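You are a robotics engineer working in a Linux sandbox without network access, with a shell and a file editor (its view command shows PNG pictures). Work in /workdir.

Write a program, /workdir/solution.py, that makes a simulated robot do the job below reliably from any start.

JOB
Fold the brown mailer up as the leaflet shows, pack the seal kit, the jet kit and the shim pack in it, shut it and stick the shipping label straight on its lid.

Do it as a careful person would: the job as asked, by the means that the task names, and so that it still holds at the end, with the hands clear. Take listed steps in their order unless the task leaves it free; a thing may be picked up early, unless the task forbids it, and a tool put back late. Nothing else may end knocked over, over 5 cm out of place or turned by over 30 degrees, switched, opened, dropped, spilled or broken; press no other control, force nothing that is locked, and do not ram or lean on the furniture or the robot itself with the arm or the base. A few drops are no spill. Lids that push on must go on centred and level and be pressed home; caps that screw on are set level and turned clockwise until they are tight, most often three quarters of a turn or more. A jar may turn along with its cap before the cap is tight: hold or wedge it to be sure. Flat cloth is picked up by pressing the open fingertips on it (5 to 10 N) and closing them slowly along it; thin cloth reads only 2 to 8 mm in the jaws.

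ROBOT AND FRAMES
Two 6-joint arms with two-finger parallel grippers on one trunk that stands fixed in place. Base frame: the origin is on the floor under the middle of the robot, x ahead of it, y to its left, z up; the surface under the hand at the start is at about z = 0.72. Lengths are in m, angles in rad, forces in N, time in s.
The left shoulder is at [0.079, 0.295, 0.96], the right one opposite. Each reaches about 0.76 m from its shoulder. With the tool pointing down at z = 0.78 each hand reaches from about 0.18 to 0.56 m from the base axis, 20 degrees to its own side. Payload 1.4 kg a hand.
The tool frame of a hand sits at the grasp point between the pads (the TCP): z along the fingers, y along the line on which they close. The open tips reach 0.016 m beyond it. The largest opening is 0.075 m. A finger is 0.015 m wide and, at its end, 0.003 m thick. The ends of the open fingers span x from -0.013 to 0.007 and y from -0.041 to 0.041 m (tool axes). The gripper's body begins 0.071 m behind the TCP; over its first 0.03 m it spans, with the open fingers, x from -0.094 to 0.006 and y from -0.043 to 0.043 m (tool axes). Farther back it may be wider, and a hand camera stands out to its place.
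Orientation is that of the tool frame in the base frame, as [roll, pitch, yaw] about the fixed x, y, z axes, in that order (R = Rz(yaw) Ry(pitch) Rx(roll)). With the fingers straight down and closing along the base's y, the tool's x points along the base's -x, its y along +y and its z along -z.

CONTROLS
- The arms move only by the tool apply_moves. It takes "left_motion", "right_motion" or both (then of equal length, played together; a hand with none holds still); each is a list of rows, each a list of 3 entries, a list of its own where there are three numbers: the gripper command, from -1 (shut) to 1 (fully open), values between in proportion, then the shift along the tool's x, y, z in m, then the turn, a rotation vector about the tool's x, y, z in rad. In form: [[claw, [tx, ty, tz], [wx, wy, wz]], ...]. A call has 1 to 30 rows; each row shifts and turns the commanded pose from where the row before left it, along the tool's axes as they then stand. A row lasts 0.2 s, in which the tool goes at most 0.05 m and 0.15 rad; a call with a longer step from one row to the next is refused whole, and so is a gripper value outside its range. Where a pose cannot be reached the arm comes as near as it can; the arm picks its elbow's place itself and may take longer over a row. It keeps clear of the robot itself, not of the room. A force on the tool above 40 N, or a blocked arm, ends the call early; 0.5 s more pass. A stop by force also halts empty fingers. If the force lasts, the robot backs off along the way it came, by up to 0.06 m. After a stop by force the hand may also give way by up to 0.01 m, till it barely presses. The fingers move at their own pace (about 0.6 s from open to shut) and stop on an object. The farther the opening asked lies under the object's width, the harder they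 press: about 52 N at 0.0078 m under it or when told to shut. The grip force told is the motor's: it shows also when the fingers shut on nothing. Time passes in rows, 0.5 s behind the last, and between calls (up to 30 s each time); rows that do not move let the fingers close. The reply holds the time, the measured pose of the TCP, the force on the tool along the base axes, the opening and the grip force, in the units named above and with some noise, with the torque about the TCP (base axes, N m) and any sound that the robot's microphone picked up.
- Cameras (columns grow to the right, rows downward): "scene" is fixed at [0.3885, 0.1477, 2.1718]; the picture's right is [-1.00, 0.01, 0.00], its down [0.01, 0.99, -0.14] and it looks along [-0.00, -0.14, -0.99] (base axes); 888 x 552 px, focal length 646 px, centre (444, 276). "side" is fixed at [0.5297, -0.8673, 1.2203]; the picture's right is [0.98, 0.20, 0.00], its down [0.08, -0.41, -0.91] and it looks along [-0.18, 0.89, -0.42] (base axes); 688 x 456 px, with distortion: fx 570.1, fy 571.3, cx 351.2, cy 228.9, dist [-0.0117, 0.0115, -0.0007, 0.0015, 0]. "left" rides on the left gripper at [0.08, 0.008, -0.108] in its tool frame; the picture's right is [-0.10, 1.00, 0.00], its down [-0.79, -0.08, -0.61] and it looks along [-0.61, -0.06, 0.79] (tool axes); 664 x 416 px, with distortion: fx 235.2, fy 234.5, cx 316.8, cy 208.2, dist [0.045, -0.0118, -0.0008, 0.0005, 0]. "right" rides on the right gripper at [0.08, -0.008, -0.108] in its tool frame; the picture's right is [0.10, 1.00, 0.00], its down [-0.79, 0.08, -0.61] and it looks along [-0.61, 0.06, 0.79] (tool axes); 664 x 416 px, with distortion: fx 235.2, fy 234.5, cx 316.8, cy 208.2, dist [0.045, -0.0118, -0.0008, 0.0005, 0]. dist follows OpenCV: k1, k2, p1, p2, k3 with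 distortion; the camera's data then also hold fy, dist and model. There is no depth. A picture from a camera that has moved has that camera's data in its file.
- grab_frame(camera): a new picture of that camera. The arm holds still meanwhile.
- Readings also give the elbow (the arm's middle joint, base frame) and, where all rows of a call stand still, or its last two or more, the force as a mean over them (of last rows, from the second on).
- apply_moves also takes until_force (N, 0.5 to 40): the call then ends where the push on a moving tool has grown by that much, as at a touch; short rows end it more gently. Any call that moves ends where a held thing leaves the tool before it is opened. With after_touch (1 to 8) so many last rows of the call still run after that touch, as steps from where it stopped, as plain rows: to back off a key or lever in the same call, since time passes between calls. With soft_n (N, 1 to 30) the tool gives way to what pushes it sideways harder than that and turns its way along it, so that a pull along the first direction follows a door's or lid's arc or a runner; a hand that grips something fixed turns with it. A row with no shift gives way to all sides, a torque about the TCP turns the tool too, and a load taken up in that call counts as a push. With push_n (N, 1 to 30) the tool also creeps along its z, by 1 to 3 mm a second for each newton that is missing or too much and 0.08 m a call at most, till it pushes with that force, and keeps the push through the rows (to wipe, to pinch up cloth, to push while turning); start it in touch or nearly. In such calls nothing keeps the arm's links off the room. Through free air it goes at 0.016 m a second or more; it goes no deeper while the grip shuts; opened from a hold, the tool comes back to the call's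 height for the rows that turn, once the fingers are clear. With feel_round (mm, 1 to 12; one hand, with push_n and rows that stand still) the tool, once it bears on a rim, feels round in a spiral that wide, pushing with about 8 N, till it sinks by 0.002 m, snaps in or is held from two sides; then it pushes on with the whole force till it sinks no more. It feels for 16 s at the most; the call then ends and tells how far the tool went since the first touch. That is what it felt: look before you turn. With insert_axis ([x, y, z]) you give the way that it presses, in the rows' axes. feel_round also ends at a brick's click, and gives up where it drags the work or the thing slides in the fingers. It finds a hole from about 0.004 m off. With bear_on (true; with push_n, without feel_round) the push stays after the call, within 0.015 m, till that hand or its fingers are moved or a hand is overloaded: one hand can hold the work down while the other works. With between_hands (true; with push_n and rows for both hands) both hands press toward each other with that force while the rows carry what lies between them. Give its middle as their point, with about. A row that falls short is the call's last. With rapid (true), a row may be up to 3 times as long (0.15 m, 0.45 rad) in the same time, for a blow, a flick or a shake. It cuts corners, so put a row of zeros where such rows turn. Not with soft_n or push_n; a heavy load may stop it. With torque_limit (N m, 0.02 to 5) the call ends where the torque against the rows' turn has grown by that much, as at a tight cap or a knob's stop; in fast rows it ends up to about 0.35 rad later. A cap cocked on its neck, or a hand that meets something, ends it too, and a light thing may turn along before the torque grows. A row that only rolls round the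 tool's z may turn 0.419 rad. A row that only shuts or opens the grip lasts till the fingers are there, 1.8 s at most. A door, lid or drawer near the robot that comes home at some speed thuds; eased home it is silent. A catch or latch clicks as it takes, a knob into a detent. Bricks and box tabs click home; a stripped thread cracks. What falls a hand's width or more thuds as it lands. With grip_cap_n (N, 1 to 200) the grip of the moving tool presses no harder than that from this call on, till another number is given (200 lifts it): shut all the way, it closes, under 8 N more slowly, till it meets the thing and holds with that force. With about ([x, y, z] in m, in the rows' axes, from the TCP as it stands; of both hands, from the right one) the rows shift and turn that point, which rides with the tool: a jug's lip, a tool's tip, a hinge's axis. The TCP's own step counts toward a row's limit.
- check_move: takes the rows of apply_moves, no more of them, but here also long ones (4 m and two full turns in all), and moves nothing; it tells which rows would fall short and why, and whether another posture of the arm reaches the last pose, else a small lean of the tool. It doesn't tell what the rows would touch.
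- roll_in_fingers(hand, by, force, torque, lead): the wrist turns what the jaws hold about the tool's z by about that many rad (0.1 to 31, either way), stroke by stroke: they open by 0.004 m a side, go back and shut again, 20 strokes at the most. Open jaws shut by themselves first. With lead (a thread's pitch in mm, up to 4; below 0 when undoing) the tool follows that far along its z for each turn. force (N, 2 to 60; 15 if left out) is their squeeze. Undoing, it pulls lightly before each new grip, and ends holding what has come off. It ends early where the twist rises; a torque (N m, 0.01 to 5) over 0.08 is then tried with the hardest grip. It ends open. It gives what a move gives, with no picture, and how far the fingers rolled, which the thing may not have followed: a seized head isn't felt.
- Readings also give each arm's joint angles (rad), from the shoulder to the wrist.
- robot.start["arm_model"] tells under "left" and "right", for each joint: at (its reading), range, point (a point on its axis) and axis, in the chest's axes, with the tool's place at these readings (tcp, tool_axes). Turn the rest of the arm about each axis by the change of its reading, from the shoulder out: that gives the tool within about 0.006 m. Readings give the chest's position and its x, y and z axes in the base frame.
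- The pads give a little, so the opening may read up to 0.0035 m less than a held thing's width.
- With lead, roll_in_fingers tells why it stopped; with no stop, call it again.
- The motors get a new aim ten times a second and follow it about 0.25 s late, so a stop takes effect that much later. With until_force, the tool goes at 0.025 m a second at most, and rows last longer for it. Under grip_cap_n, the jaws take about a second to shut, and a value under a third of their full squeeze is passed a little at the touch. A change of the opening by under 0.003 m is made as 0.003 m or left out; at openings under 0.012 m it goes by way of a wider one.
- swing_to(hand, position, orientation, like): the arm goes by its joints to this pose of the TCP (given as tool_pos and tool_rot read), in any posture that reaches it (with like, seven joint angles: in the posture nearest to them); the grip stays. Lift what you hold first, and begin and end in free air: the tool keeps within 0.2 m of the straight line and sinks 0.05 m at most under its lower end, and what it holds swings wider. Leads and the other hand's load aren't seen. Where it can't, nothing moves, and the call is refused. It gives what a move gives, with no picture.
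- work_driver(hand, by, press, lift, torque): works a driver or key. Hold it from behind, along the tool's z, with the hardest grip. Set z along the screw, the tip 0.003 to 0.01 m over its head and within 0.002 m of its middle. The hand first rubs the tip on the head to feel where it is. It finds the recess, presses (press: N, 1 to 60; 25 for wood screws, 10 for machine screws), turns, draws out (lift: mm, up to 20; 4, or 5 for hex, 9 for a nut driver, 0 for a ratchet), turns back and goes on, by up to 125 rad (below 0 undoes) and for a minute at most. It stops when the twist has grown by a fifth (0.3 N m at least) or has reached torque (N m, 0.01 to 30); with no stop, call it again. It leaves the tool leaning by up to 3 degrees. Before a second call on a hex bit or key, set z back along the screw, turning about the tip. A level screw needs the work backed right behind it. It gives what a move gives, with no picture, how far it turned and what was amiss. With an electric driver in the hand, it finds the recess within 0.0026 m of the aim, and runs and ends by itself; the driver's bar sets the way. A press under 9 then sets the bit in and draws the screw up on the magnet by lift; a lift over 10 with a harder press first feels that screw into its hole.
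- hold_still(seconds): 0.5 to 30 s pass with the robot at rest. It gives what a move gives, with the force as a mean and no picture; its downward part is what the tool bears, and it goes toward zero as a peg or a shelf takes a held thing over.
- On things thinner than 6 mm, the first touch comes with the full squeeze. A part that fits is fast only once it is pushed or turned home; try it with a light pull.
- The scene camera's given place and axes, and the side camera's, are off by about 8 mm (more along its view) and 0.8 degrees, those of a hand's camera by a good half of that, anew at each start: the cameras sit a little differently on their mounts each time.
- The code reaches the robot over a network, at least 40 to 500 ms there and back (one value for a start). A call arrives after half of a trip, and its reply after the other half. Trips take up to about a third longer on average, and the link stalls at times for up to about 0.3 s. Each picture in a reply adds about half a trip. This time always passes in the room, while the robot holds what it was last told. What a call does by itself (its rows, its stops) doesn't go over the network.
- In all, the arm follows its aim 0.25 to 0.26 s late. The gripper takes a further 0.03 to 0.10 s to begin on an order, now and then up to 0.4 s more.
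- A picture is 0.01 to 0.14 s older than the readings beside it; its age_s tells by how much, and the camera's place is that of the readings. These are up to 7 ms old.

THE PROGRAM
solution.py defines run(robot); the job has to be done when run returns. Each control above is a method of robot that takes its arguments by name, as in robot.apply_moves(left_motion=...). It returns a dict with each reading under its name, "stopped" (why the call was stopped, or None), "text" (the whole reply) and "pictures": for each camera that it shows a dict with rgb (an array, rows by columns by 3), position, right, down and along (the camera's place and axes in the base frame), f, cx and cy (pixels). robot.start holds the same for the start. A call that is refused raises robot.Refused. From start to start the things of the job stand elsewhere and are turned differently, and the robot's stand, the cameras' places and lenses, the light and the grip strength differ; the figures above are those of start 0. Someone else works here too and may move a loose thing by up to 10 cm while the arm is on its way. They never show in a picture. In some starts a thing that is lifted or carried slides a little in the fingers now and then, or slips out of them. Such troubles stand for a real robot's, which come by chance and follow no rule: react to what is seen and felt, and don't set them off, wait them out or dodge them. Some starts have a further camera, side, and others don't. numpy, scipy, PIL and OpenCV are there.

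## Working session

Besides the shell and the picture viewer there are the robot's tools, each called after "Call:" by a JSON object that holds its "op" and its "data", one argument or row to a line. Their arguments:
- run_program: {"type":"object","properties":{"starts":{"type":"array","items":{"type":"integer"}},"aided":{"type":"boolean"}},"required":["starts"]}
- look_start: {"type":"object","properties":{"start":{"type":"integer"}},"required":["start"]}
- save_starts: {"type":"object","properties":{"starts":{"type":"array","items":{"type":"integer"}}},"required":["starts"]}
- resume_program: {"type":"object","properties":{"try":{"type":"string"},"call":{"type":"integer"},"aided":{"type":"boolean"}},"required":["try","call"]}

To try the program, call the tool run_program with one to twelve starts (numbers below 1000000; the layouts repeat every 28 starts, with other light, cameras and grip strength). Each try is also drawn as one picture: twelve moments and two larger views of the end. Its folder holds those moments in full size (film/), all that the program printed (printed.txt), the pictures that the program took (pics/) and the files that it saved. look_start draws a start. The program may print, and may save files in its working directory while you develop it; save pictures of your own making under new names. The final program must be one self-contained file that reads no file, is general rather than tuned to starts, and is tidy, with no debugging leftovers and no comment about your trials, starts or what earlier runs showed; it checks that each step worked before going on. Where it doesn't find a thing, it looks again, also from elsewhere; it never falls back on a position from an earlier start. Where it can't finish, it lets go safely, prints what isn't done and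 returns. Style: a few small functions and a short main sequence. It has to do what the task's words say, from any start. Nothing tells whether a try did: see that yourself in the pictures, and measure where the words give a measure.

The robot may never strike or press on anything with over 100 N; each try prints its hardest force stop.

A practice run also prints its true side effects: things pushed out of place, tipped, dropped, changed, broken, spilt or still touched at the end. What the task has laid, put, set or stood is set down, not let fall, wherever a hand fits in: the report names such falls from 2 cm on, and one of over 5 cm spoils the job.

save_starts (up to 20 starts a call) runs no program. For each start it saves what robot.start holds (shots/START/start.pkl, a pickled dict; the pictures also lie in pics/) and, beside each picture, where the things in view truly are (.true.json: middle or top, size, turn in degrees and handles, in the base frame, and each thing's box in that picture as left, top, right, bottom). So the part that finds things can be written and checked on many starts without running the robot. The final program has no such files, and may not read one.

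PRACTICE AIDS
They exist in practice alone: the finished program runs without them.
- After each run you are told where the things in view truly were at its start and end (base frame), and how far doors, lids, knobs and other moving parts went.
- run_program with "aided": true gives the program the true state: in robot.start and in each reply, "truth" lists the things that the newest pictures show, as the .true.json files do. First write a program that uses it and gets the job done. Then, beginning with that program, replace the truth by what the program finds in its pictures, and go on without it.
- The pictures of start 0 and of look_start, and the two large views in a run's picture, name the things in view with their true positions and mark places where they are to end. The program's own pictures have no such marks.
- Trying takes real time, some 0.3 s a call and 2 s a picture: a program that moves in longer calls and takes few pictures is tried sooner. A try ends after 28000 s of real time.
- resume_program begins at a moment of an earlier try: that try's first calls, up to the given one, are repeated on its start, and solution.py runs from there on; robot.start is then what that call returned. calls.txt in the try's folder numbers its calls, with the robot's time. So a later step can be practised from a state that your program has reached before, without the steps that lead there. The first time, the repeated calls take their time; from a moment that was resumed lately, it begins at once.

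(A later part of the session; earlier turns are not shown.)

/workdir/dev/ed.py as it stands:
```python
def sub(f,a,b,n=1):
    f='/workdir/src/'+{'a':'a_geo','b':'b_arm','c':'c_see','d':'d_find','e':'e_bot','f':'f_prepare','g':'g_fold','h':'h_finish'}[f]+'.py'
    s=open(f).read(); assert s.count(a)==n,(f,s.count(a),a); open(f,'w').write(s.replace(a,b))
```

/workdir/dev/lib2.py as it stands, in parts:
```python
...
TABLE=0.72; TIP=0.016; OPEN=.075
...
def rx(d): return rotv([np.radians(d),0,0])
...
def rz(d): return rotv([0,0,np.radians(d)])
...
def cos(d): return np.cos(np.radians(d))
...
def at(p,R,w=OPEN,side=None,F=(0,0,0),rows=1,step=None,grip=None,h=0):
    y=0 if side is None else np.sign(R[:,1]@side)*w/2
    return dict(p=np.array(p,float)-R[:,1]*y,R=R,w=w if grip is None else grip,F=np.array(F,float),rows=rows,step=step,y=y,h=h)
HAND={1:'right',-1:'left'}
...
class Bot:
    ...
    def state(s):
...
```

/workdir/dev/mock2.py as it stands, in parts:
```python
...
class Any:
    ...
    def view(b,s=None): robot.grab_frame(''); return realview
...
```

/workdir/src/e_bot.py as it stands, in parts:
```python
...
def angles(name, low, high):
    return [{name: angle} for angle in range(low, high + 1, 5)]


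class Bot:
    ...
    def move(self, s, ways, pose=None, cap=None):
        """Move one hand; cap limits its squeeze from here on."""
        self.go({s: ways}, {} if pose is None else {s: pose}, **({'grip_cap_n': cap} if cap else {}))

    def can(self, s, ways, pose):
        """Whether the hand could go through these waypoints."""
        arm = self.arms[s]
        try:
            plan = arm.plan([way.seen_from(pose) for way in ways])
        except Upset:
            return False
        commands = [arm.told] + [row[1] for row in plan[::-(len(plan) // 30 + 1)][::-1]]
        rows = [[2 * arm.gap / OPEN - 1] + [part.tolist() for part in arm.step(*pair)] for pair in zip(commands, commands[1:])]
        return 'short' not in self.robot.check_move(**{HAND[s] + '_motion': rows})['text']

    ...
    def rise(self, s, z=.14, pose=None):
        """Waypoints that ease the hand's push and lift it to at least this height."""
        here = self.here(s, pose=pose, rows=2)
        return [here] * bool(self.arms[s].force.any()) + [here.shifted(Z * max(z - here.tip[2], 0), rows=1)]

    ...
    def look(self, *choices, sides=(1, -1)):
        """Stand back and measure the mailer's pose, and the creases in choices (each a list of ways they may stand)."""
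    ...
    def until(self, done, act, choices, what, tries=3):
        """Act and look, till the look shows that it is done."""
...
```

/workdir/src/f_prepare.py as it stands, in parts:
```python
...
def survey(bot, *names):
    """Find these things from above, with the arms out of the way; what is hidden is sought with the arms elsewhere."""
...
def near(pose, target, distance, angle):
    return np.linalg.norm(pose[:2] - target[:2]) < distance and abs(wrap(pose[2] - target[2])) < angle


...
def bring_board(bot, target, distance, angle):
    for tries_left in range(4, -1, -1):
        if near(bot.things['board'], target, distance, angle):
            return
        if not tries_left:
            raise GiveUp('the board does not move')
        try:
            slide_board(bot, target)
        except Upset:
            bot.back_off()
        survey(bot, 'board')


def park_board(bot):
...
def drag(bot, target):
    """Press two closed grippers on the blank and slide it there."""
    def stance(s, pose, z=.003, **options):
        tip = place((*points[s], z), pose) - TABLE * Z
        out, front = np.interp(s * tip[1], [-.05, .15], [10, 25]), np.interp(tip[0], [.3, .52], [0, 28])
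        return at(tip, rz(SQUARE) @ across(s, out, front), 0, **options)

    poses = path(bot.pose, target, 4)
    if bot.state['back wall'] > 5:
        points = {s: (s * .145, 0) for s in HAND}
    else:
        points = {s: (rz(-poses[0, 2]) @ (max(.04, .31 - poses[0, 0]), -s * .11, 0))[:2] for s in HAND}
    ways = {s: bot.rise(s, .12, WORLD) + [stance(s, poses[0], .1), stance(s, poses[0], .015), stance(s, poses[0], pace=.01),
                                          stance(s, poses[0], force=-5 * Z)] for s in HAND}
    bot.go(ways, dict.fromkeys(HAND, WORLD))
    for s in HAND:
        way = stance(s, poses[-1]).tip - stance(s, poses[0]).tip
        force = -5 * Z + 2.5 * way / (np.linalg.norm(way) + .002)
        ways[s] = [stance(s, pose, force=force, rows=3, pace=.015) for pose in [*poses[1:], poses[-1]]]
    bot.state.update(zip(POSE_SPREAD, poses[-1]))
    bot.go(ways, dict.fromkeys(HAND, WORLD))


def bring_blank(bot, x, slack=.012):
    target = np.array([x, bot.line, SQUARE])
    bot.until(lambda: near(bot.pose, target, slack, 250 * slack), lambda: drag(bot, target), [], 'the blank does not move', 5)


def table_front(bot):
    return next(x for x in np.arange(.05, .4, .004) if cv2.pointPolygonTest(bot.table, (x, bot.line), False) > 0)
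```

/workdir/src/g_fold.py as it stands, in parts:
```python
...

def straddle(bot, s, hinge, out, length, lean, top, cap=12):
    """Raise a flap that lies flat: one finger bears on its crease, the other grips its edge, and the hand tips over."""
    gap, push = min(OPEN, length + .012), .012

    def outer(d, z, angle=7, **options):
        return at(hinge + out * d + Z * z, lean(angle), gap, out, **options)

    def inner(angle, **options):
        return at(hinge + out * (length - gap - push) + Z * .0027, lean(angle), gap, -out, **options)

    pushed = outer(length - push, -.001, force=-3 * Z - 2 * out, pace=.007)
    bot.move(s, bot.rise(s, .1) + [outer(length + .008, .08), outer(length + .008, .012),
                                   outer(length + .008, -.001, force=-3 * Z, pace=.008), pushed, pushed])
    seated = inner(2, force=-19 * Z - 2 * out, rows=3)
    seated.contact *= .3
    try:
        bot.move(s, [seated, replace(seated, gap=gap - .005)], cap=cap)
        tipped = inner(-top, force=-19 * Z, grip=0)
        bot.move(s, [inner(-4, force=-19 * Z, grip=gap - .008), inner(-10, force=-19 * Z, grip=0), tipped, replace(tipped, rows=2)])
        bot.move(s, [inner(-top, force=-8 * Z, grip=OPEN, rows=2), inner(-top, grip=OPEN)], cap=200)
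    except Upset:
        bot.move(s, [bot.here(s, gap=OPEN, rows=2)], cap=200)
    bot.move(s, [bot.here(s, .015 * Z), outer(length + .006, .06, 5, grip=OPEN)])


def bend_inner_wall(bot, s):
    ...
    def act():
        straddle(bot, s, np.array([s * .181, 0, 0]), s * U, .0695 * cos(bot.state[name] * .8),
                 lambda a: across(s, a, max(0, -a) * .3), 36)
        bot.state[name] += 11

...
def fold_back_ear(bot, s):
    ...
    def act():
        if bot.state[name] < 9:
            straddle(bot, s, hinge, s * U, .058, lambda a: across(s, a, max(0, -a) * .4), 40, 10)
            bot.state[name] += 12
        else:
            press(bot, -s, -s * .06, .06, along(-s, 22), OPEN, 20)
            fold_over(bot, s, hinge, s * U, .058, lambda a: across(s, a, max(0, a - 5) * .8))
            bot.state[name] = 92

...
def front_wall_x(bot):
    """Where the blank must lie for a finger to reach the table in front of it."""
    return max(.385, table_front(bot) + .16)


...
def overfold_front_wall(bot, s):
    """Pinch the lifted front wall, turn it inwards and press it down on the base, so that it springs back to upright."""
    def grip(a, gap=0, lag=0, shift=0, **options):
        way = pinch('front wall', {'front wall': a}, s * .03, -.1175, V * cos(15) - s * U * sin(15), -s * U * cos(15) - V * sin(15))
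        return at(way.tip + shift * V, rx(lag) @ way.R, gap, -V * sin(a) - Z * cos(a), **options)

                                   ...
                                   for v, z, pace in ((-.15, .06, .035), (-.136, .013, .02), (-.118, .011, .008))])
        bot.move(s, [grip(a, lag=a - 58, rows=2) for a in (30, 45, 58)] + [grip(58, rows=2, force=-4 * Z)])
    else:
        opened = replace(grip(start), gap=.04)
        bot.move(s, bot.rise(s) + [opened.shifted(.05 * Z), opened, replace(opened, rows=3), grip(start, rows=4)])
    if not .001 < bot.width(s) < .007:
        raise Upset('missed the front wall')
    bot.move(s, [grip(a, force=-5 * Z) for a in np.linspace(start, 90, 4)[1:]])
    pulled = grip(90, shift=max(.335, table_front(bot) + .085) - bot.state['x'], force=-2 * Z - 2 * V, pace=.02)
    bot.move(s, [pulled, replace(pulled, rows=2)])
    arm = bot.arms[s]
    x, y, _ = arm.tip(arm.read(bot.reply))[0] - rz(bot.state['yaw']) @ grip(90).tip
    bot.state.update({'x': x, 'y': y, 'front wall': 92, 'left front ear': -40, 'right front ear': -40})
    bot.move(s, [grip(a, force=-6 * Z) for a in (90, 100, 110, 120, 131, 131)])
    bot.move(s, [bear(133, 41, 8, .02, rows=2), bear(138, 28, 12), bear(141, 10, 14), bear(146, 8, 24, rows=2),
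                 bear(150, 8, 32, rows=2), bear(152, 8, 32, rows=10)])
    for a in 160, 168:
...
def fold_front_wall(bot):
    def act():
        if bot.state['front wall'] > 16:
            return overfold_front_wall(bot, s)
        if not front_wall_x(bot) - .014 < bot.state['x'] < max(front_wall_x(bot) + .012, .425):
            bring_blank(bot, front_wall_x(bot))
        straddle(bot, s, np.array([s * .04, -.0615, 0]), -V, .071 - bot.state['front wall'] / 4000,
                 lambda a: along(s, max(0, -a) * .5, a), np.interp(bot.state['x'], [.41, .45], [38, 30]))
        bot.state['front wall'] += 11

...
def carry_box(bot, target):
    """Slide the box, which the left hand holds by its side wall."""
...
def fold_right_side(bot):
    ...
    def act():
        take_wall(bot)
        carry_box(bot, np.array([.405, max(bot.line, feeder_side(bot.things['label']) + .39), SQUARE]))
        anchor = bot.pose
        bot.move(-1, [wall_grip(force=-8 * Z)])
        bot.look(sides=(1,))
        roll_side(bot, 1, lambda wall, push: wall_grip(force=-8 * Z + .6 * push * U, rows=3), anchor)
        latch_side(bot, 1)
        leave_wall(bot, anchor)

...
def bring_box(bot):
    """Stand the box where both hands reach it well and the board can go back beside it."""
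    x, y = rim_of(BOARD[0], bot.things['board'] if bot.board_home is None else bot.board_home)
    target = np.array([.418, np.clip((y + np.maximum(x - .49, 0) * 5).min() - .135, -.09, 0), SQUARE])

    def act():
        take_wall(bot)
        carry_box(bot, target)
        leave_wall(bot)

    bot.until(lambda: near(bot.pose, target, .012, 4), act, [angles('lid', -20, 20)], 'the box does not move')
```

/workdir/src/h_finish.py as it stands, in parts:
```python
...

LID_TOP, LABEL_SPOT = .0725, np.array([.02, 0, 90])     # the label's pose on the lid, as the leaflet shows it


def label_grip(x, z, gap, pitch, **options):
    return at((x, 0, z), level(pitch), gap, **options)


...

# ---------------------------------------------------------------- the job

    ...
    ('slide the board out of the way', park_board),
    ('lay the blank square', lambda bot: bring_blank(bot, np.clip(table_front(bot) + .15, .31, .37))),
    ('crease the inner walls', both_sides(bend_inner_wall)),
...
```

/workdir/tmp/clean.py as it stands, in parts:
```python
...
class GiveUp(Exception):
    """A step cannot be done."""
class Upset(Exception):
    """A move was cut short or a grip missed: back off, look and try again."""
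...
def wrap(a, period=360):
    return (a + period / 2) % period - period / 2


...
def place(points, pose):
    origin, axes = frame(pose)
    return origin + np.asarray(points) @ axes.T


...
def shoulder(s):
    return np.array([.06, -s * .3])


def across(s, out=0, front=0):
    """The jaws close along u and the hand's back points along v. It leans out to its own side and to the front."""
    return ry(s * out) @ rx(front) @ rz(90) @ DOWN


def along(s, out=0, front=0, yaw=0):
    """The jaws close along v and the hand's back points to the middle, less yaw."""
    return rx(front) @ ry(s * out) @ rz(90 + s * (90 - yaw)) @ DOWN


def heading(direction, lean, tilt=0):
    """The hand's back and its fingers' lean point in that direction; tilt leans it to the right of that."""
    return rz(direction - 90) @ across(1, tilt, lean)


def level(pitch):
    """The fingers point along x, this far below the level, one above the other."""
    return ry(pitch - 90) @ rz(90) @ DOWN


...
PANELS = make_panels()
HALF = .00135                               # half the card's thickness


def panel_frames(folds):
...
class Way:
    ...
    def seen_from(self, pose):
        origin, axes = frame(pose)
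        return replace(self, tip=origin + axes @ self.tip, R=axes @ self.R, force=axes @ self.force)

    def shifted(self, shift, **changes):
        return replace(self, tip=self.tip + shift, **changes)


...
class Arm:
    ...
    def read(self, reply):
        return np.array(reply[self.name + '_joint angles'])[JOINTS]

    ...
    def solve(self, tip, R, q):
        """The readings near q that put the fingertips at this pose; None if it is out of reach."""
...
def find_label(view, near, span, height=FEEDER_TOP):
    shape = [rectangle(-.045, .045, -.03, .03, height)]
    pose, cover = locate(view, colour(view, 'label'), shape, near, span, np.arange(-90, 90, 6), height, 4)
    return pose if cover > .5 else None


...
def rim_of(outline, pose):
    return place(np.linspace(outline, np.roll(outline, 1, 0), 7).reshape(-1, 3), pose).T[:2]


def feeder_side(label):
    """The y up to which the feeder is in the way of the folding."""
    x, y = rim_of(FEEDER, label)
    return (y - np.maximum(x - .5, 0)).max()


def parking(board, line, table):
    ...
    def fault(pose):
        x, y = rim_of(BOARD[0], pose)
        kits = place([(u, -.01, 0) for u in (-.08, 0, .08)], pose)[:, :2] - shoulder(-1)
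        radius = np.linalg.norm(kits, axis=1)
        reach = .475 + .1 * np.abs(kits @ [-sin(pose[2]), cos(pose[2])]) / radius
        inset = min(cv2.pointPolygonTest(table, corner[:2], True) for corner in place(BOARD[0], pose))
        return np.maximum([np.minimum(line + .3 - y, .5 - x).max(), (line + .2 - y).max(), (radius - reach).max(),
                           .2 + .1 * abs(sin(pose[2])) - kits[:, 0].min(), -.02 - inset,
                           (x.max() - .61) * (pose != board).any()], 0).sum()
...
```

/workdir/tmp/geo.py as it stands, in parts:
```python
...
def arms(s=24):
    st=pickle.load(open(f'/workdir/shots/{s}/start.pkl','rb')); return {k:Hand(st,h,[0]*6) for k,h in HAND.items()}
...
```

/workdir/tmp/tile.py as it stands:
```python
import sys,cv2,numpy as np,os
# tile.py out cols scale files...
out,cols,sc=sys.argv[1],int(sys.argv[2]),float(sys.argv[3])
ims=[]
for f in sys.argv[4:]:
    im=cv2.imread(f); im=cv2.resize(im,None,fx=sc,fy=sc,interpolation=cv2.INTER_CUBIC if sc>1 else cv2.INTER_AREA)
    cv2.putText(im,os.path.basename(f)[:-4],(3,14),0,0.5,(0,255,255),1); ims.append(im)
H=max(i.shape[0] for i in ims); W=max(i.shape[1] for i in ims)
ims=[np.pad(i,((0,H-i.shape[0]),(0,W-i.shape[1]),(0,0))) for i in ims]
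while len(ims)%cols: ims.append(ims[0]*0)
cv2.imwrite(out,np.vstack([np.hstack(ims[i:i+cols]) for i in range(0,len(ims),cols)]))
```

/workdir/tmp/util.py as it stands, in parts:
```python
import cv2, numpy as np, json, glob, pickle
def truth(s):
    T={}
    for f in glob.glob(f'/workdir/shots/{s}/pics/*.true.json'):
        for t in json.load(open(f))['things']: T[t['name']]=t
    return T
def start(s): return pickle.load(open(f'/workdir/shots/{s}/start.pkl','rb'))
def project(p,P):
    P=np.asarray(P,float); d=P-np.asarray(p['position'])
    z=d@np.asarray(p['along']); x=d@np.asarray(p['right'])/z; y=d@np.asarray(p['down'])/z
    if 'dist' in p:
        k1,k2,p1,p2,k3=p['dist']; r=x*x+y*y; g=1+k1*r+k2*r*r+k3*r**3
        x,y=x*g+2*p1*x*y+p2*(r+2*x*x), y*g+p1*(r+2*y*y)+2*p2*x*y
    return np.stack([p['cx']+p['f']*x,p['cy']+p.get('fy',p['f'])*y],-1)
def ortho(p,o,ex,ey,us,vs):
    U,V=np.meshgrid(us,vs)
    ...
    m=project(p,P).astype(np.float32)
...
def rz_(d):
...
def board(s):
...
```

```bash
cd /workdir/dev; python - <<'EOF'
from ed import sub
# straddle: lean sideways as far as the reach asks
sub('g','''def straddle(bot, s, hinge, out, length, lean, top, cap=12):
    """Raise a flap that lies flat: one finger bears on its crease, the other grips its edge, and the hand tips over."""
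    gap, push = min(OPEN, length + .012), .012
''','''def straddle(bot, s, hinge, out, length, top, cap=12):
    """Raise a flap that lies flat: one finger bears on its crease, the other grips its edge, and the hand tips over."""
    gap, push = min(OPEN, length + .012), .012

    def lean(angle):
        aside = max(0, -angle) * slant
        return across(s, angle, aside) if out[0] else along(s, aside, angle)
''')
sub('g','''    pushed = outer(length - push, -.001, force=-3 * Z - 2 * out, pace=.007)
''','''    for slant in .35, .5, .65, .8, .95:
        if bot.reaches(s, inner(-top).shifted(-.012 * out + .015 * Z)):
            break
    pushed = outer(length - push, -.001, force=-3 * Z - 2 * out, pace=.007)
''')
sub('g','''.0695 * cos(bot.state[name] * .8),
                 lambda a: across(s, a, max(0, -a) * .3), 36)''','''.0695 * cos(bot.state[name] * .8), 36)''')
sub('g',"s * U, .058, lambda a: across(s, a, max(0, -a) * .4), 40, 10)","s * U, .058, 40, 10)")
sub('g','''.071 - bot.state['front wall'] / 4000,
                 lambda a: along(s, max(0, -a) * .5, a), np.interp(bot.state['x'], [.41, .45], [38, 30]))''','''.071 - bot.state['front wall'] / 4000, 38)''')
sub('e','''    def can(self, s, ways, pose):''','''    def reaches(self, s, way):
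        way = way.seen_from(self.pose)
        return self.arms[s].solve(way.tip, way.R, self.arms[s].q) is not None

    def can(self, s, ways, pose):''')
sub('h',"np.clip(table_front(bot) + .15, .31, .37)","np.clip(table_front(bot) + .15, .31, .335)")
sub('g',"max(.335, table_front(bot) + .085)","max(.345, table_front(bot) + .085)")
sub('g',"""        carry_box(bot, np.array([.405, max(bot.line, feeder_side(bot.things['label']) + .39), SQUARE]))
""","""        x, y = rim_of(FEEDER, bot.things['label'])
        carry_box(bot, np.array([.395, max(bot.line, (y + np.interp(x, [.43, .46, .5, .7], [.44, .38, .38, .18])).max()), SQUARE]))
""")
sub('g','''    """Stand the box where both hands reach it well and the board can go back beside it."""
    x, y = rim_of(BOARD[0], bot.things['board'] if bot.board_home is None else bot.board_home)
    target = np.array([.418, np.clip((y + np.maximum(x - .49, 0) * 5).min() - .135, -.09, 0), SQUARE])
''','''    """Stand the box where both hands reach it well."""
    target = np.array([.415, 0, SQUARE])
''')
sub('f','''        survey(bot, 'board')
        bring_board(bot, bot.board_home, .02, 10)
''','''        x, y = rim_of(BOARD[0], bot.board_home)
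        room = (y + np.maximum(x - .49, 0) * 5).min() - .135
        if room < bot.state['y']:
            bring_mailer(bot, bot.state['x'], room - .005)
        survey(bot, 'board')
        bring_board(bot, bot.board_home, .02, 10)
''')
sub('f','''    """Press two closed grippers on the blank and slide it there."""
    def stance(s, pose, z=.003, **options):
        tip = place((*points[s], z), pose) - TABLE * Z
''','''    """Press two closed grippers on the blank, or on the shut box, and slide it there."""
    def stance(s, pose, z=0., **options):
        tip = place(points[s] + z * Z, pose) - TABLE * Z
''')
sub('f','''    if bot.state['back wall'] > 5:
        points = {s: (s * .145, 0) for s in HAND}
    else:
        points = {s: (rz(-poses[0, 2]) @ (max(.04, .31 - poses[0, 0]), -s * .11, 0))[:2] for s in HAND}
    ways = {s: bot.rise(s, .12, WORLD) + [stance(s, poses[0], .1), stance(s, poses[0], .015), stance(s, poses[0], pace=.01),
''','''    x, y, yaw = bot.pose
    if bot.state['lid'] > 45:
        points = {s: (s * .085, 0, LID_TOP) for s in HAND}
    elif bot.state['back wall'] > 5:
        points = {s: (s * .145, 0, .003) for s in HAND}
    else:
        points = {s: rz(-yaw) @ (max(.04, .31 - x), -s * .11 - y / 4, .003) for s in HAND}
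    ways = {s: bot.rise(s, .12, WORLD) + [stance(s, poses[0], .09), stance(s, poses[0], .012), stance(s, poses[0], pace=.01),
''')
sub('f','''def bring_blank(bot, x, slack=.012):
    target = np.array([x, bot.line, SQUARE])
    bot.until(lambda: near(bot.pose, target, slack, 250 * slack), lambda: drag(bot, target), [], 'the blank does not move', 5)
''','''def bring_mailer(bot, x, y=None):
    target = np.array([x, bot.line if y is None else y, SQUARE])
    bot.until(lambda: near(bot.pose, target, .012, 3), lambda: drag(bot, target), [], 'the mailer does not move', 5)
''')
sub('g','bring_blank','bring_mailer'); sub('h','bring_blank','bring_mailer',2)
sub('a',"HALF = .00135                               # half the card's thickness\n","HALF = .00135                               # half the card's thickness\nLID_TOP = .0725\n")
sub('h',"LID_TOP, LABEL_SPOT = .0725, np.array([.02, 0, 90])     # the label's pose on the lid, as the leaflet shows it","LABEL_SPOT = np.array([.02, 0, 90])         # the label's pose on the lid, as the leaflet shows it")
s=open('../src/h_finish.py').read()
a=s.index('def label_grip'); b=s.index("# ---------------------------------------------------------------- the job")
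s=s[:a]+'''def label_grip(x, z, gap, pitch, yaw, **options):
    return at((x, 0, z), rz(yaw) @ level(pitch), gap, **options)


def peel_label(bot):
    """Pinch the label where it stands out from the feeder, and lift it off. Gives the fingers' pitch and yaw against it."""
    for tries_left in 1, 0:
        ray = bot.things['label'][:2] - shoulder(1)
        stand = (*bot.things['label'][:2], np.degrees(np.arctan2(ray[1], ray[0])))
        over = at((-.03, 0, FEEDER_TOP + .09), heading(0, np.interp(np.linalg.norm(ray), [.45, .6], [20, 40])), .03)
        bot.move(1, bot.rise(1, .17, stand) + [over, replace(over, rows=2)], stand)
        seen = find_label(bot.view(1), bot.things['label'], .03)
        if seen is not None:
            break
        if not tries_left:
            raise GiveUp('the label is not to be seen')
        survey(bot, 'label')

    def ways(pitch, yaw):
        return [label_grip(x, FEEDER_TOP + z, gap, pitch, yaw, **options) for x, z, gap, options in [
            (-.065, .09, .03, {}), (-.065, .015, .03, {}), (-.033, 0, .03, {'pace': .012}), (-.033, 0, .03, {'rows': 3}),
            (-.033, 0, 0, {'rows': 4}), (-.04, .015, 0, {'pace': .005}), (-.05, .09, 0, {})]]

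    grips = sorted(((pitch, yaw) for pitch in (25, 32, 40, 46) for yaw in range(0, -41, -10)), key=lambda g: g[0] - g[1])
    grip = next((grip for grip in grips if bot.can(1, ways(*grip), seen)), None)
    if grip is None:
        raise GiveUp('the label is out of reach')
    bot.move(1, ways(*grip), seen, cap=200)
    return grip


def on_lid(bot):
    return np.array([*place((*LABEL_SPOT[:2], 0), bot.pose)[:2], bot.state['yaw'] + LABEL_SPOT[2]])


def aim_label(bot, hold):
    """Hold the label over the lid and see how it sits in the fingers. Gives the pose to lead the hand by."""
    target = on_lid(bot)
    bot.move(1, [hold(-.033, .08), hold(-.033, .05), hold(-.033, .05, rows=3)], target)
    seen = find_label(bot.view(), target, .03, LID_TOP + .044)
    if seen is None:
        raise Upset('the label is not in the hand')
    twist = wrap(target[2] - seen[2], 180)
    return np.array([*(target + rz(twist) @ (target - seen))[:2], target[2] + twist])


def dab(v, z=0, force=0, u=0, **options):
    return at((LABEL_SPOT[0] + u, v, LID_TOP + z), along(-1, 50, -22, 25), 0, force=-force * Z, **options)


def wipe(v, z=0, force=0, drag=0, **options):
    return at((LABEL_SPOT[0], v, LID_TOP + z), along(1, 25, 0, 45), 0, force=-force * Z - drag * V, **options)


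def stick_label(bot):
    """The right hand lays the label on; the left presses it down and holds it while the right slides out and wipes."""
    def hold(x, z, gap=0, steeper=0, **options):
        return label_grip(x, LID_TOP + z, gap, max(pitch + 8, 36) + steeper, yaw, **options)

    pitch, yaw = peel_label(bot)
    pose = aim_label(bot, hold)
    bot.move(1, [hold(-.03, .025, pace=.008), hold(-.033, .004, pace=.006), hold(-.033, .004, rows=3)], pose)
    bot.move(-1, [dab(.035, .06), dab(.035, .015), dab(.035, pace=.008), dab(.035, 0, 8, rows=3), dab(.035, .01, rows=2),
                  dab(.018, .01), dab(.018, rows=2), dab(.018, 0, 8, rows=3), dab(.018, .01, rows=2),
                  dab(0, .01), dab(0, rows=2), dab(0, 0, 14, rows=3)])
    bot.move(1, [hold(-.033, .006, .01, rows=3), hold(-.055, .006, .01, 4, pace=.005), hold(-.055, .006, .01, 4, rows=3)], pose)
    bot.move(1, [hold(-.07, .006, .01, 12, pace=.01), hold(-.07, .05, .01, 12)], pose)
    bot.move(-1, [dab(0, rows=3), dab(0, .02, pace=.01), dab(0, .05, u=-.08), dab(0, .012, u=-.08), dab(0, u=-.08, pace=.008),
                  dab(0, 0, 15, u=-.08)])
    bot.move(1, [wipe(0, .06), wipe(.035, .015), wipe(.035, pace=.008), wipe(.035, 0, 6), wipe(-.041, 0, 6, 5, pace=.008),
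                 wipe(-.041, 0, 6, 5, rows=2), wipe(-.041, rows=2), wipe(-.041, .06)])
    bot.move(-1, [dab(0, u=-.08, rows=3), dab(0, .08, u=-.15)])
    bot.look(angles('lid', 60, 95))
    seen = find_label(bot.view(), on_lid(bot), .05, LID_TOP)
    if seen is None or not near(np.array([*seen[:2], on_lid(bot)[2] + wrap(seen[2] - on_lid(bot)[2], 180)]), on_lid(bot), .015, 8):
        raise GiveUp('the label does not lie straight on the lid')


'''+s[b:]
open('../src/h_finish.py','w').write(s)
sub('d',"np.minimum(line + .3 - y, .5 - x)","np.minimum(line + .31 - y, .5 - x)")
EOF
cd ..; cat > dev/mockall <<'EOF'
#!/bin/bash
cd /workdir; (python dev/mock2.py "*range(14)" $@ > tmp/m1.txt & python dev/mock2.py "*range(14,28)" $@ > tmp/m2.txt; wait); cat tmp/m1.txt tmp/m2.txt | awk '/^start/{s=$2; t=t" "s $3; next}{print s, $0}END{print t}' | cut -c1-400 | sort -k2,2n -k3,3 -s
EOF
chmod +x dev/mockall; dev/mockall
```

```text
6:   !! step 9 roll the left side: GiveUp('the right hand cannot reach at act:g272 pose [ 4.05e-01  6.30e-02 -9.00e+01]') 
7:   !! step 9 roll the left side: GiveUp('the right hand cannot reach at take_ear:g96 pose [ 4.05e-01  7.20e-02 -9.00e+01]') 
15:   !! step 9 roll the left side: GiveUp('the right hand cannot reach at take_ear:g96 pose [ 4.05e-01  6.70e-02 -9.00e+01]') 
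25:   !! step 7 fold the front ears: GiveUp('the right hand cannot reach at act:g199 pose [  0.345   0.09  -90.   ]') 
 0:t=770 1:t=786 2:t=767 3:t=767 4:t=764 5:t=762 6:t=390 7:t=385 8:t=768 9:t=776 10:t=767 11:t=780 12:t=796 13:t=771 14:t=766 15:t=385 16:t=784 17:t=767 18:t=781 19:t=768 20:t=768 21:t=767 22:t=771 23:t=779 24:t=767 25:t=316 26:t=766 27:t=766
16:   3 straddle:g27 board 5 -1 fing 16/21
23:   3 straddle:g27 board 8 -1 fing 16/21
15:   3 straddle:g34 slab 34 -1 6/9 7
0:   6 overfold_front_wall:g152 slab 27 -1 11/15 8
2:   6 overfold_front_wall:g152 slab 32 1 11/15 9
3:   6 overfold_front_wall:g152 slab 25 -1 11/15 8
4:   6 overfold_front_wall:g152 slab 32 1 11/15 9
5:   6 overfold_front_wall:g152 slab 33 1 11/15 9
6:   6 overfold_front_wall:g152 slab 23 -1 11/15 8
7:   6 overfold_front_wall:g152 slab 23 -1 11/15 8
8:   6 overfold_front_wall:g152 slab 34 1 11/15 10
9:   6 overfold_front_wall:g152 slab 34 1 11/15 10
10:   6 overfold_front_wall:g152 slab 33 1 11/15 10
13:   6 overfold_front_wall:g152 slab 25 -1 11/15 8
14:   6 overfold_front_wall:g152 slab 32 1 11/15 9
15:   6 overfold_front_wall:g152 slab 23 -1 11/15 8
16:   6 overfold_front_wall:g152 slab 33 1 11/15 9
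17:   6 overfold_front_wall:g152 slab 27 -1 11/15 8
19:   6 overfold_front_wall:g152 slab 34 1 11/15 10
20:   6 overfold_front_wall:g152 slab 32 1 11/15 9
21:   6 overfold_front_wall:g152 slab 27 -1 11/15 8
23:   6 overfold_front_wall:g152 slab 32 1 11/15 9
24:   6 overfold_front_wall:g152 slab 26 -1 11/15 8
25:   6 overfold_front_wall:g152 slab 21 -1 11/15 8
26:   6 overfold_front_wall:g152 slab 32 1 11/15 9
27:   6 overfold_front_wall:g152 slab 32 1 11/15 9
0:   6 overfold_front_wall:g154 slab 32 -1 1/8 8
3:   6 overfold_front_wall:g154 slab 30 -1 1/8 8
6:   6 overfold_front_wall:g154 slab 28 -1 1/8 8
7:   6 overfold_front_wall:g154 slab 28 -1 1/8 8
13:   6 overfold_front_wall:g154 slab 30 -1 1/8 8
15:   6 overfold_front_wall:g154 slab 28 -1 1/8 8
17:   6 overfold_front_wall:g154 slab 32 -1 1/8 8
21:   6 overfold_front_wall:g154 slab 32 -1 1/8 8
24:   6 overfold_front_wall:g154 slab 31 -1 1/8 8
25:   6 overfold_front_wall:g154 slab 26 -1 1/8 8
1:   9 roll_side:g231 board 6 -1 body 16/25
2:   9 roll_side:g231 board 6 -1 body 16/25
10:   9 roll_side:g231 board 5 -1 fing 16/25
12:   9 roll_side:g231 board 6 -1 body 16/25
13:   9 roll_side:g231 board 5 -1 fing 16/25
14:   9 roll_side:g231 board 6 -1 body 16/25
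16:   9 roll_side:g231 board 5 -1 fing 16/25
18:   9 roll_side:g231 board 6 -1 body 16/25
20:   9 roll_side:g231 board 7 -1 fing 16/25
21:   9 roll_side:g231 board 6 -1 body 16/25
23:   9 roll_side:g231 board 3 -1 fing 16/25
24:   9 roll_side:g231 board 6 -1 body 16/25
27:   9 roll_side:g231 board 6 -1 body 16/25
19:   15 peel_label:h177 slab 31 1 19/37 9
23:   15 stick_label:h212 arms 10 4/31 5 1
23:   15 stick_label:h216 arms -14 3/4 8 12
23:   15 stick_label:h217 arms -8 0/15 8 12
```

```bash
cd /workdir/dev; python - <<'EOF'
from ed import sub
sub('g',"    return max(.385, table_front(bot) + .16)\n","""    return max(.4, table_front(bot) + .16)


def rolling_y(bot):
    \"\"\"Nearer to the robot the feeder is less in the way, and the blank lies more to the middle.\"\"\"
    return min(bot.line, max(.02, bot.line - .05))
""")
sub('g',"""            return overfold_front_wall(bot, s)
        if not front_wall_x(bot) - .014 < bot.state['x'] < max(front_wall_x(bot) + .012, .425):
""","""            if bot.state['x'] < .428:
                bring_mailer(bot, .442)
            return overfold_front_wall(bot, s)
        if not front_wall_x(bot) - .014 < bot.state['x'] < .445:
""")
sub('g',"def grip(a, gap=0, lag=0, shift=0, **options):","def grip(a, gap=0, lag=0, **options):")
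sub('g',"at(way.tip + shift * V, rx(lag)","at(way.tip, rx(lag)")
sub('g',"""    pulled = grip(90, shift=max(.345, table_front(bot) + .085) - bot.state['x'], force=-2 * Z - 2 * V, pace=.02)
    bot.move(s, [pulled, replace(pulled, rows=2)])
""","""    pulled = grip(90, force=-2 * Z - 2 * V, pace=.02)
    bot.move(s, [pulled, replace(pulled, rows=2)], (max(.345, table_front(bot) + .085), rolling_y(bot), bot.state['yaw']))
""")
sub('h',"lambda bot: bring_mailer(bot, .405)","lambda bot: bring_mailer(bot, .368, rolling_y(bot))")
sub('h',"""    bot.move(1, [hold(-.07, .006, .01, 12, pace=.01), hold(-.07, .05, .01, 12)], pose)
""","""    bot.move(1, [hold(-.07, .006, .01, 12, pace=.01), hold(-.07, .05, .01, 12)], pose)
    bot.move(1, [wipe(-.04, .07).shifted(.05 * U)])
""")
sub('h',"bot.move(1, [wipe(0, .06), wipe(.035, .015),","bot.move(1, [wipe(.02, .05), wipe(.035, .015),")
EOF
cd ..; dev/mockall; python tmp/tile.py tmp/v.png 2 1 shots/5/pics/*scene.png shots/3/pics/*side.png shots/5/pics/*right.png shots/3/pics/*left.png
```

```text
 0:t=771 1:t=773 2:t=768 3:t=768 4:t=765 5:t=764 6:t=773 7:t=774 8:t=770 9:t=777 10:t=769 11:t=767 12:t=784 13:t=773 14:t=767 15:t=773 16:t=785 17:t=769 18:t=768 19:t=769 20:t=769 21:t=768 22:t=771 23:t=781 24:t=768 25:t=773 26:t=768 27:t=767
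16:   3 straddle:g27 board 5 -1 fing 16/21
23:   3 straddle:g27 board 8 -1 fing 16/21
15:   3 straddle:g34 slab 34 -1 6/9 7
3:   6 overfold_front_wall:g157 slab 34 -1 11/15 8
6:   6 overfold_front_wall:g157 slab 32 -1 11/15 8
7:   6 overfold_front_wall:g157 slab 31 -1 11/15 8
13:   6 overfold_front_wall:g157 slab 33 -1 11/15 8
15:   6 overfold_front_wall:g157 slab 32 -1 11/15 8
25:   6 overfold_front_wall:g157 slab 30 -1 11/15 8
0:   9 latch_side:g261 slab 16 -1 0/7 7
1:   9 latch_side:g261 slab 15 -1 0/7 7
2:   9 latch_side:g261 slab 19 -1 0/7 7
3:   9 latch_side:g261 slab 15 -1 0/7 7
4:   9 latch_side:g261 slab 19 -1 0/7 7
5:   9 latch_side:g261 slab 19 -1 0/7 7
6:   9 latch_side:g261 slab 15 -1 0/7 7
7:   9 latch_side:g261 slab 15 -1 0/7 7
8:   9 latch_side:g261 slab 18 -1 0/7 7
9:   9 latch_side:g261 slab 18 -1 0/7 7
10:   9 latch_side:g261 slab 18 -1 0/7 7
11:   9 latch_side:g261 slab 19 -1 0/7 7
12:   9 latch_side:g261 slab 19 -1 0/7 7
13:   9 latch_side:g261 slab 15 -1 0/7 7
14:   9 latch_side:g261 slab 19 -1 0/7 7
15:   9 latch_side:g261 slab 15 -1 0/7 7
16:   9 latch_side:g261 slab 19 -1 0/7 7
17:   9 latch_side:g261 slab 15 -1 0/7 7
18:   9 latch_side:g261 slab 12 -1 0/7 7
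19:   9 latch_side:g261 slab 18 -1 0/7 7
20:   9 latch_side:g261 slab 19 -1 0/7 7
21:   9 latch_side:g261 slab 15 -1 0/7 7
22:   9 latch_side:g261 slab 19 -1 0/7 7
23:   9 latch_side:g261 slab 19 -1 0/7 7
24:   9 latch_side:g261 slab 15 -1 0/7 7
25:   9 latch_side:g261 slab 14 -1 0/7 7
26:   9 latch_side:g261 slab 19 -1 0/7 7
27:   9 latch_side:g261 slab 19 -1 0/7 7
18:   9 latch_side:g262 slab 30 -1 0/9 7
10:   9 roll_side:g238 board 6 -1 fing 16/25
16:   9 roll_side:g238 board 3 -1 fing 16/25
23:   9 roll_side:g238 board 7 -1 fing 16/25
25:   11 leave_wall:g309 arms -19 7/8 5 9
25:   11 look:e96 arms -3 0/16 5 9
19:   15 peel_label:h177 slab 31 1 19/37 9
23:   15 stick_label:h212 arms 10 4/31 5 1
23:   15 stick_label:h216 arms -14 3/4 8 12
8:   15 stick_label:h217 arms -5 1/9 8 12
12:   15 stick_label:h217 arms -2 1/9 8 12
23:   15 stick_label:h217 arms -23 0/7 8 12
26:   15 stick_label:h217 arms -2 1/9 8 12
```

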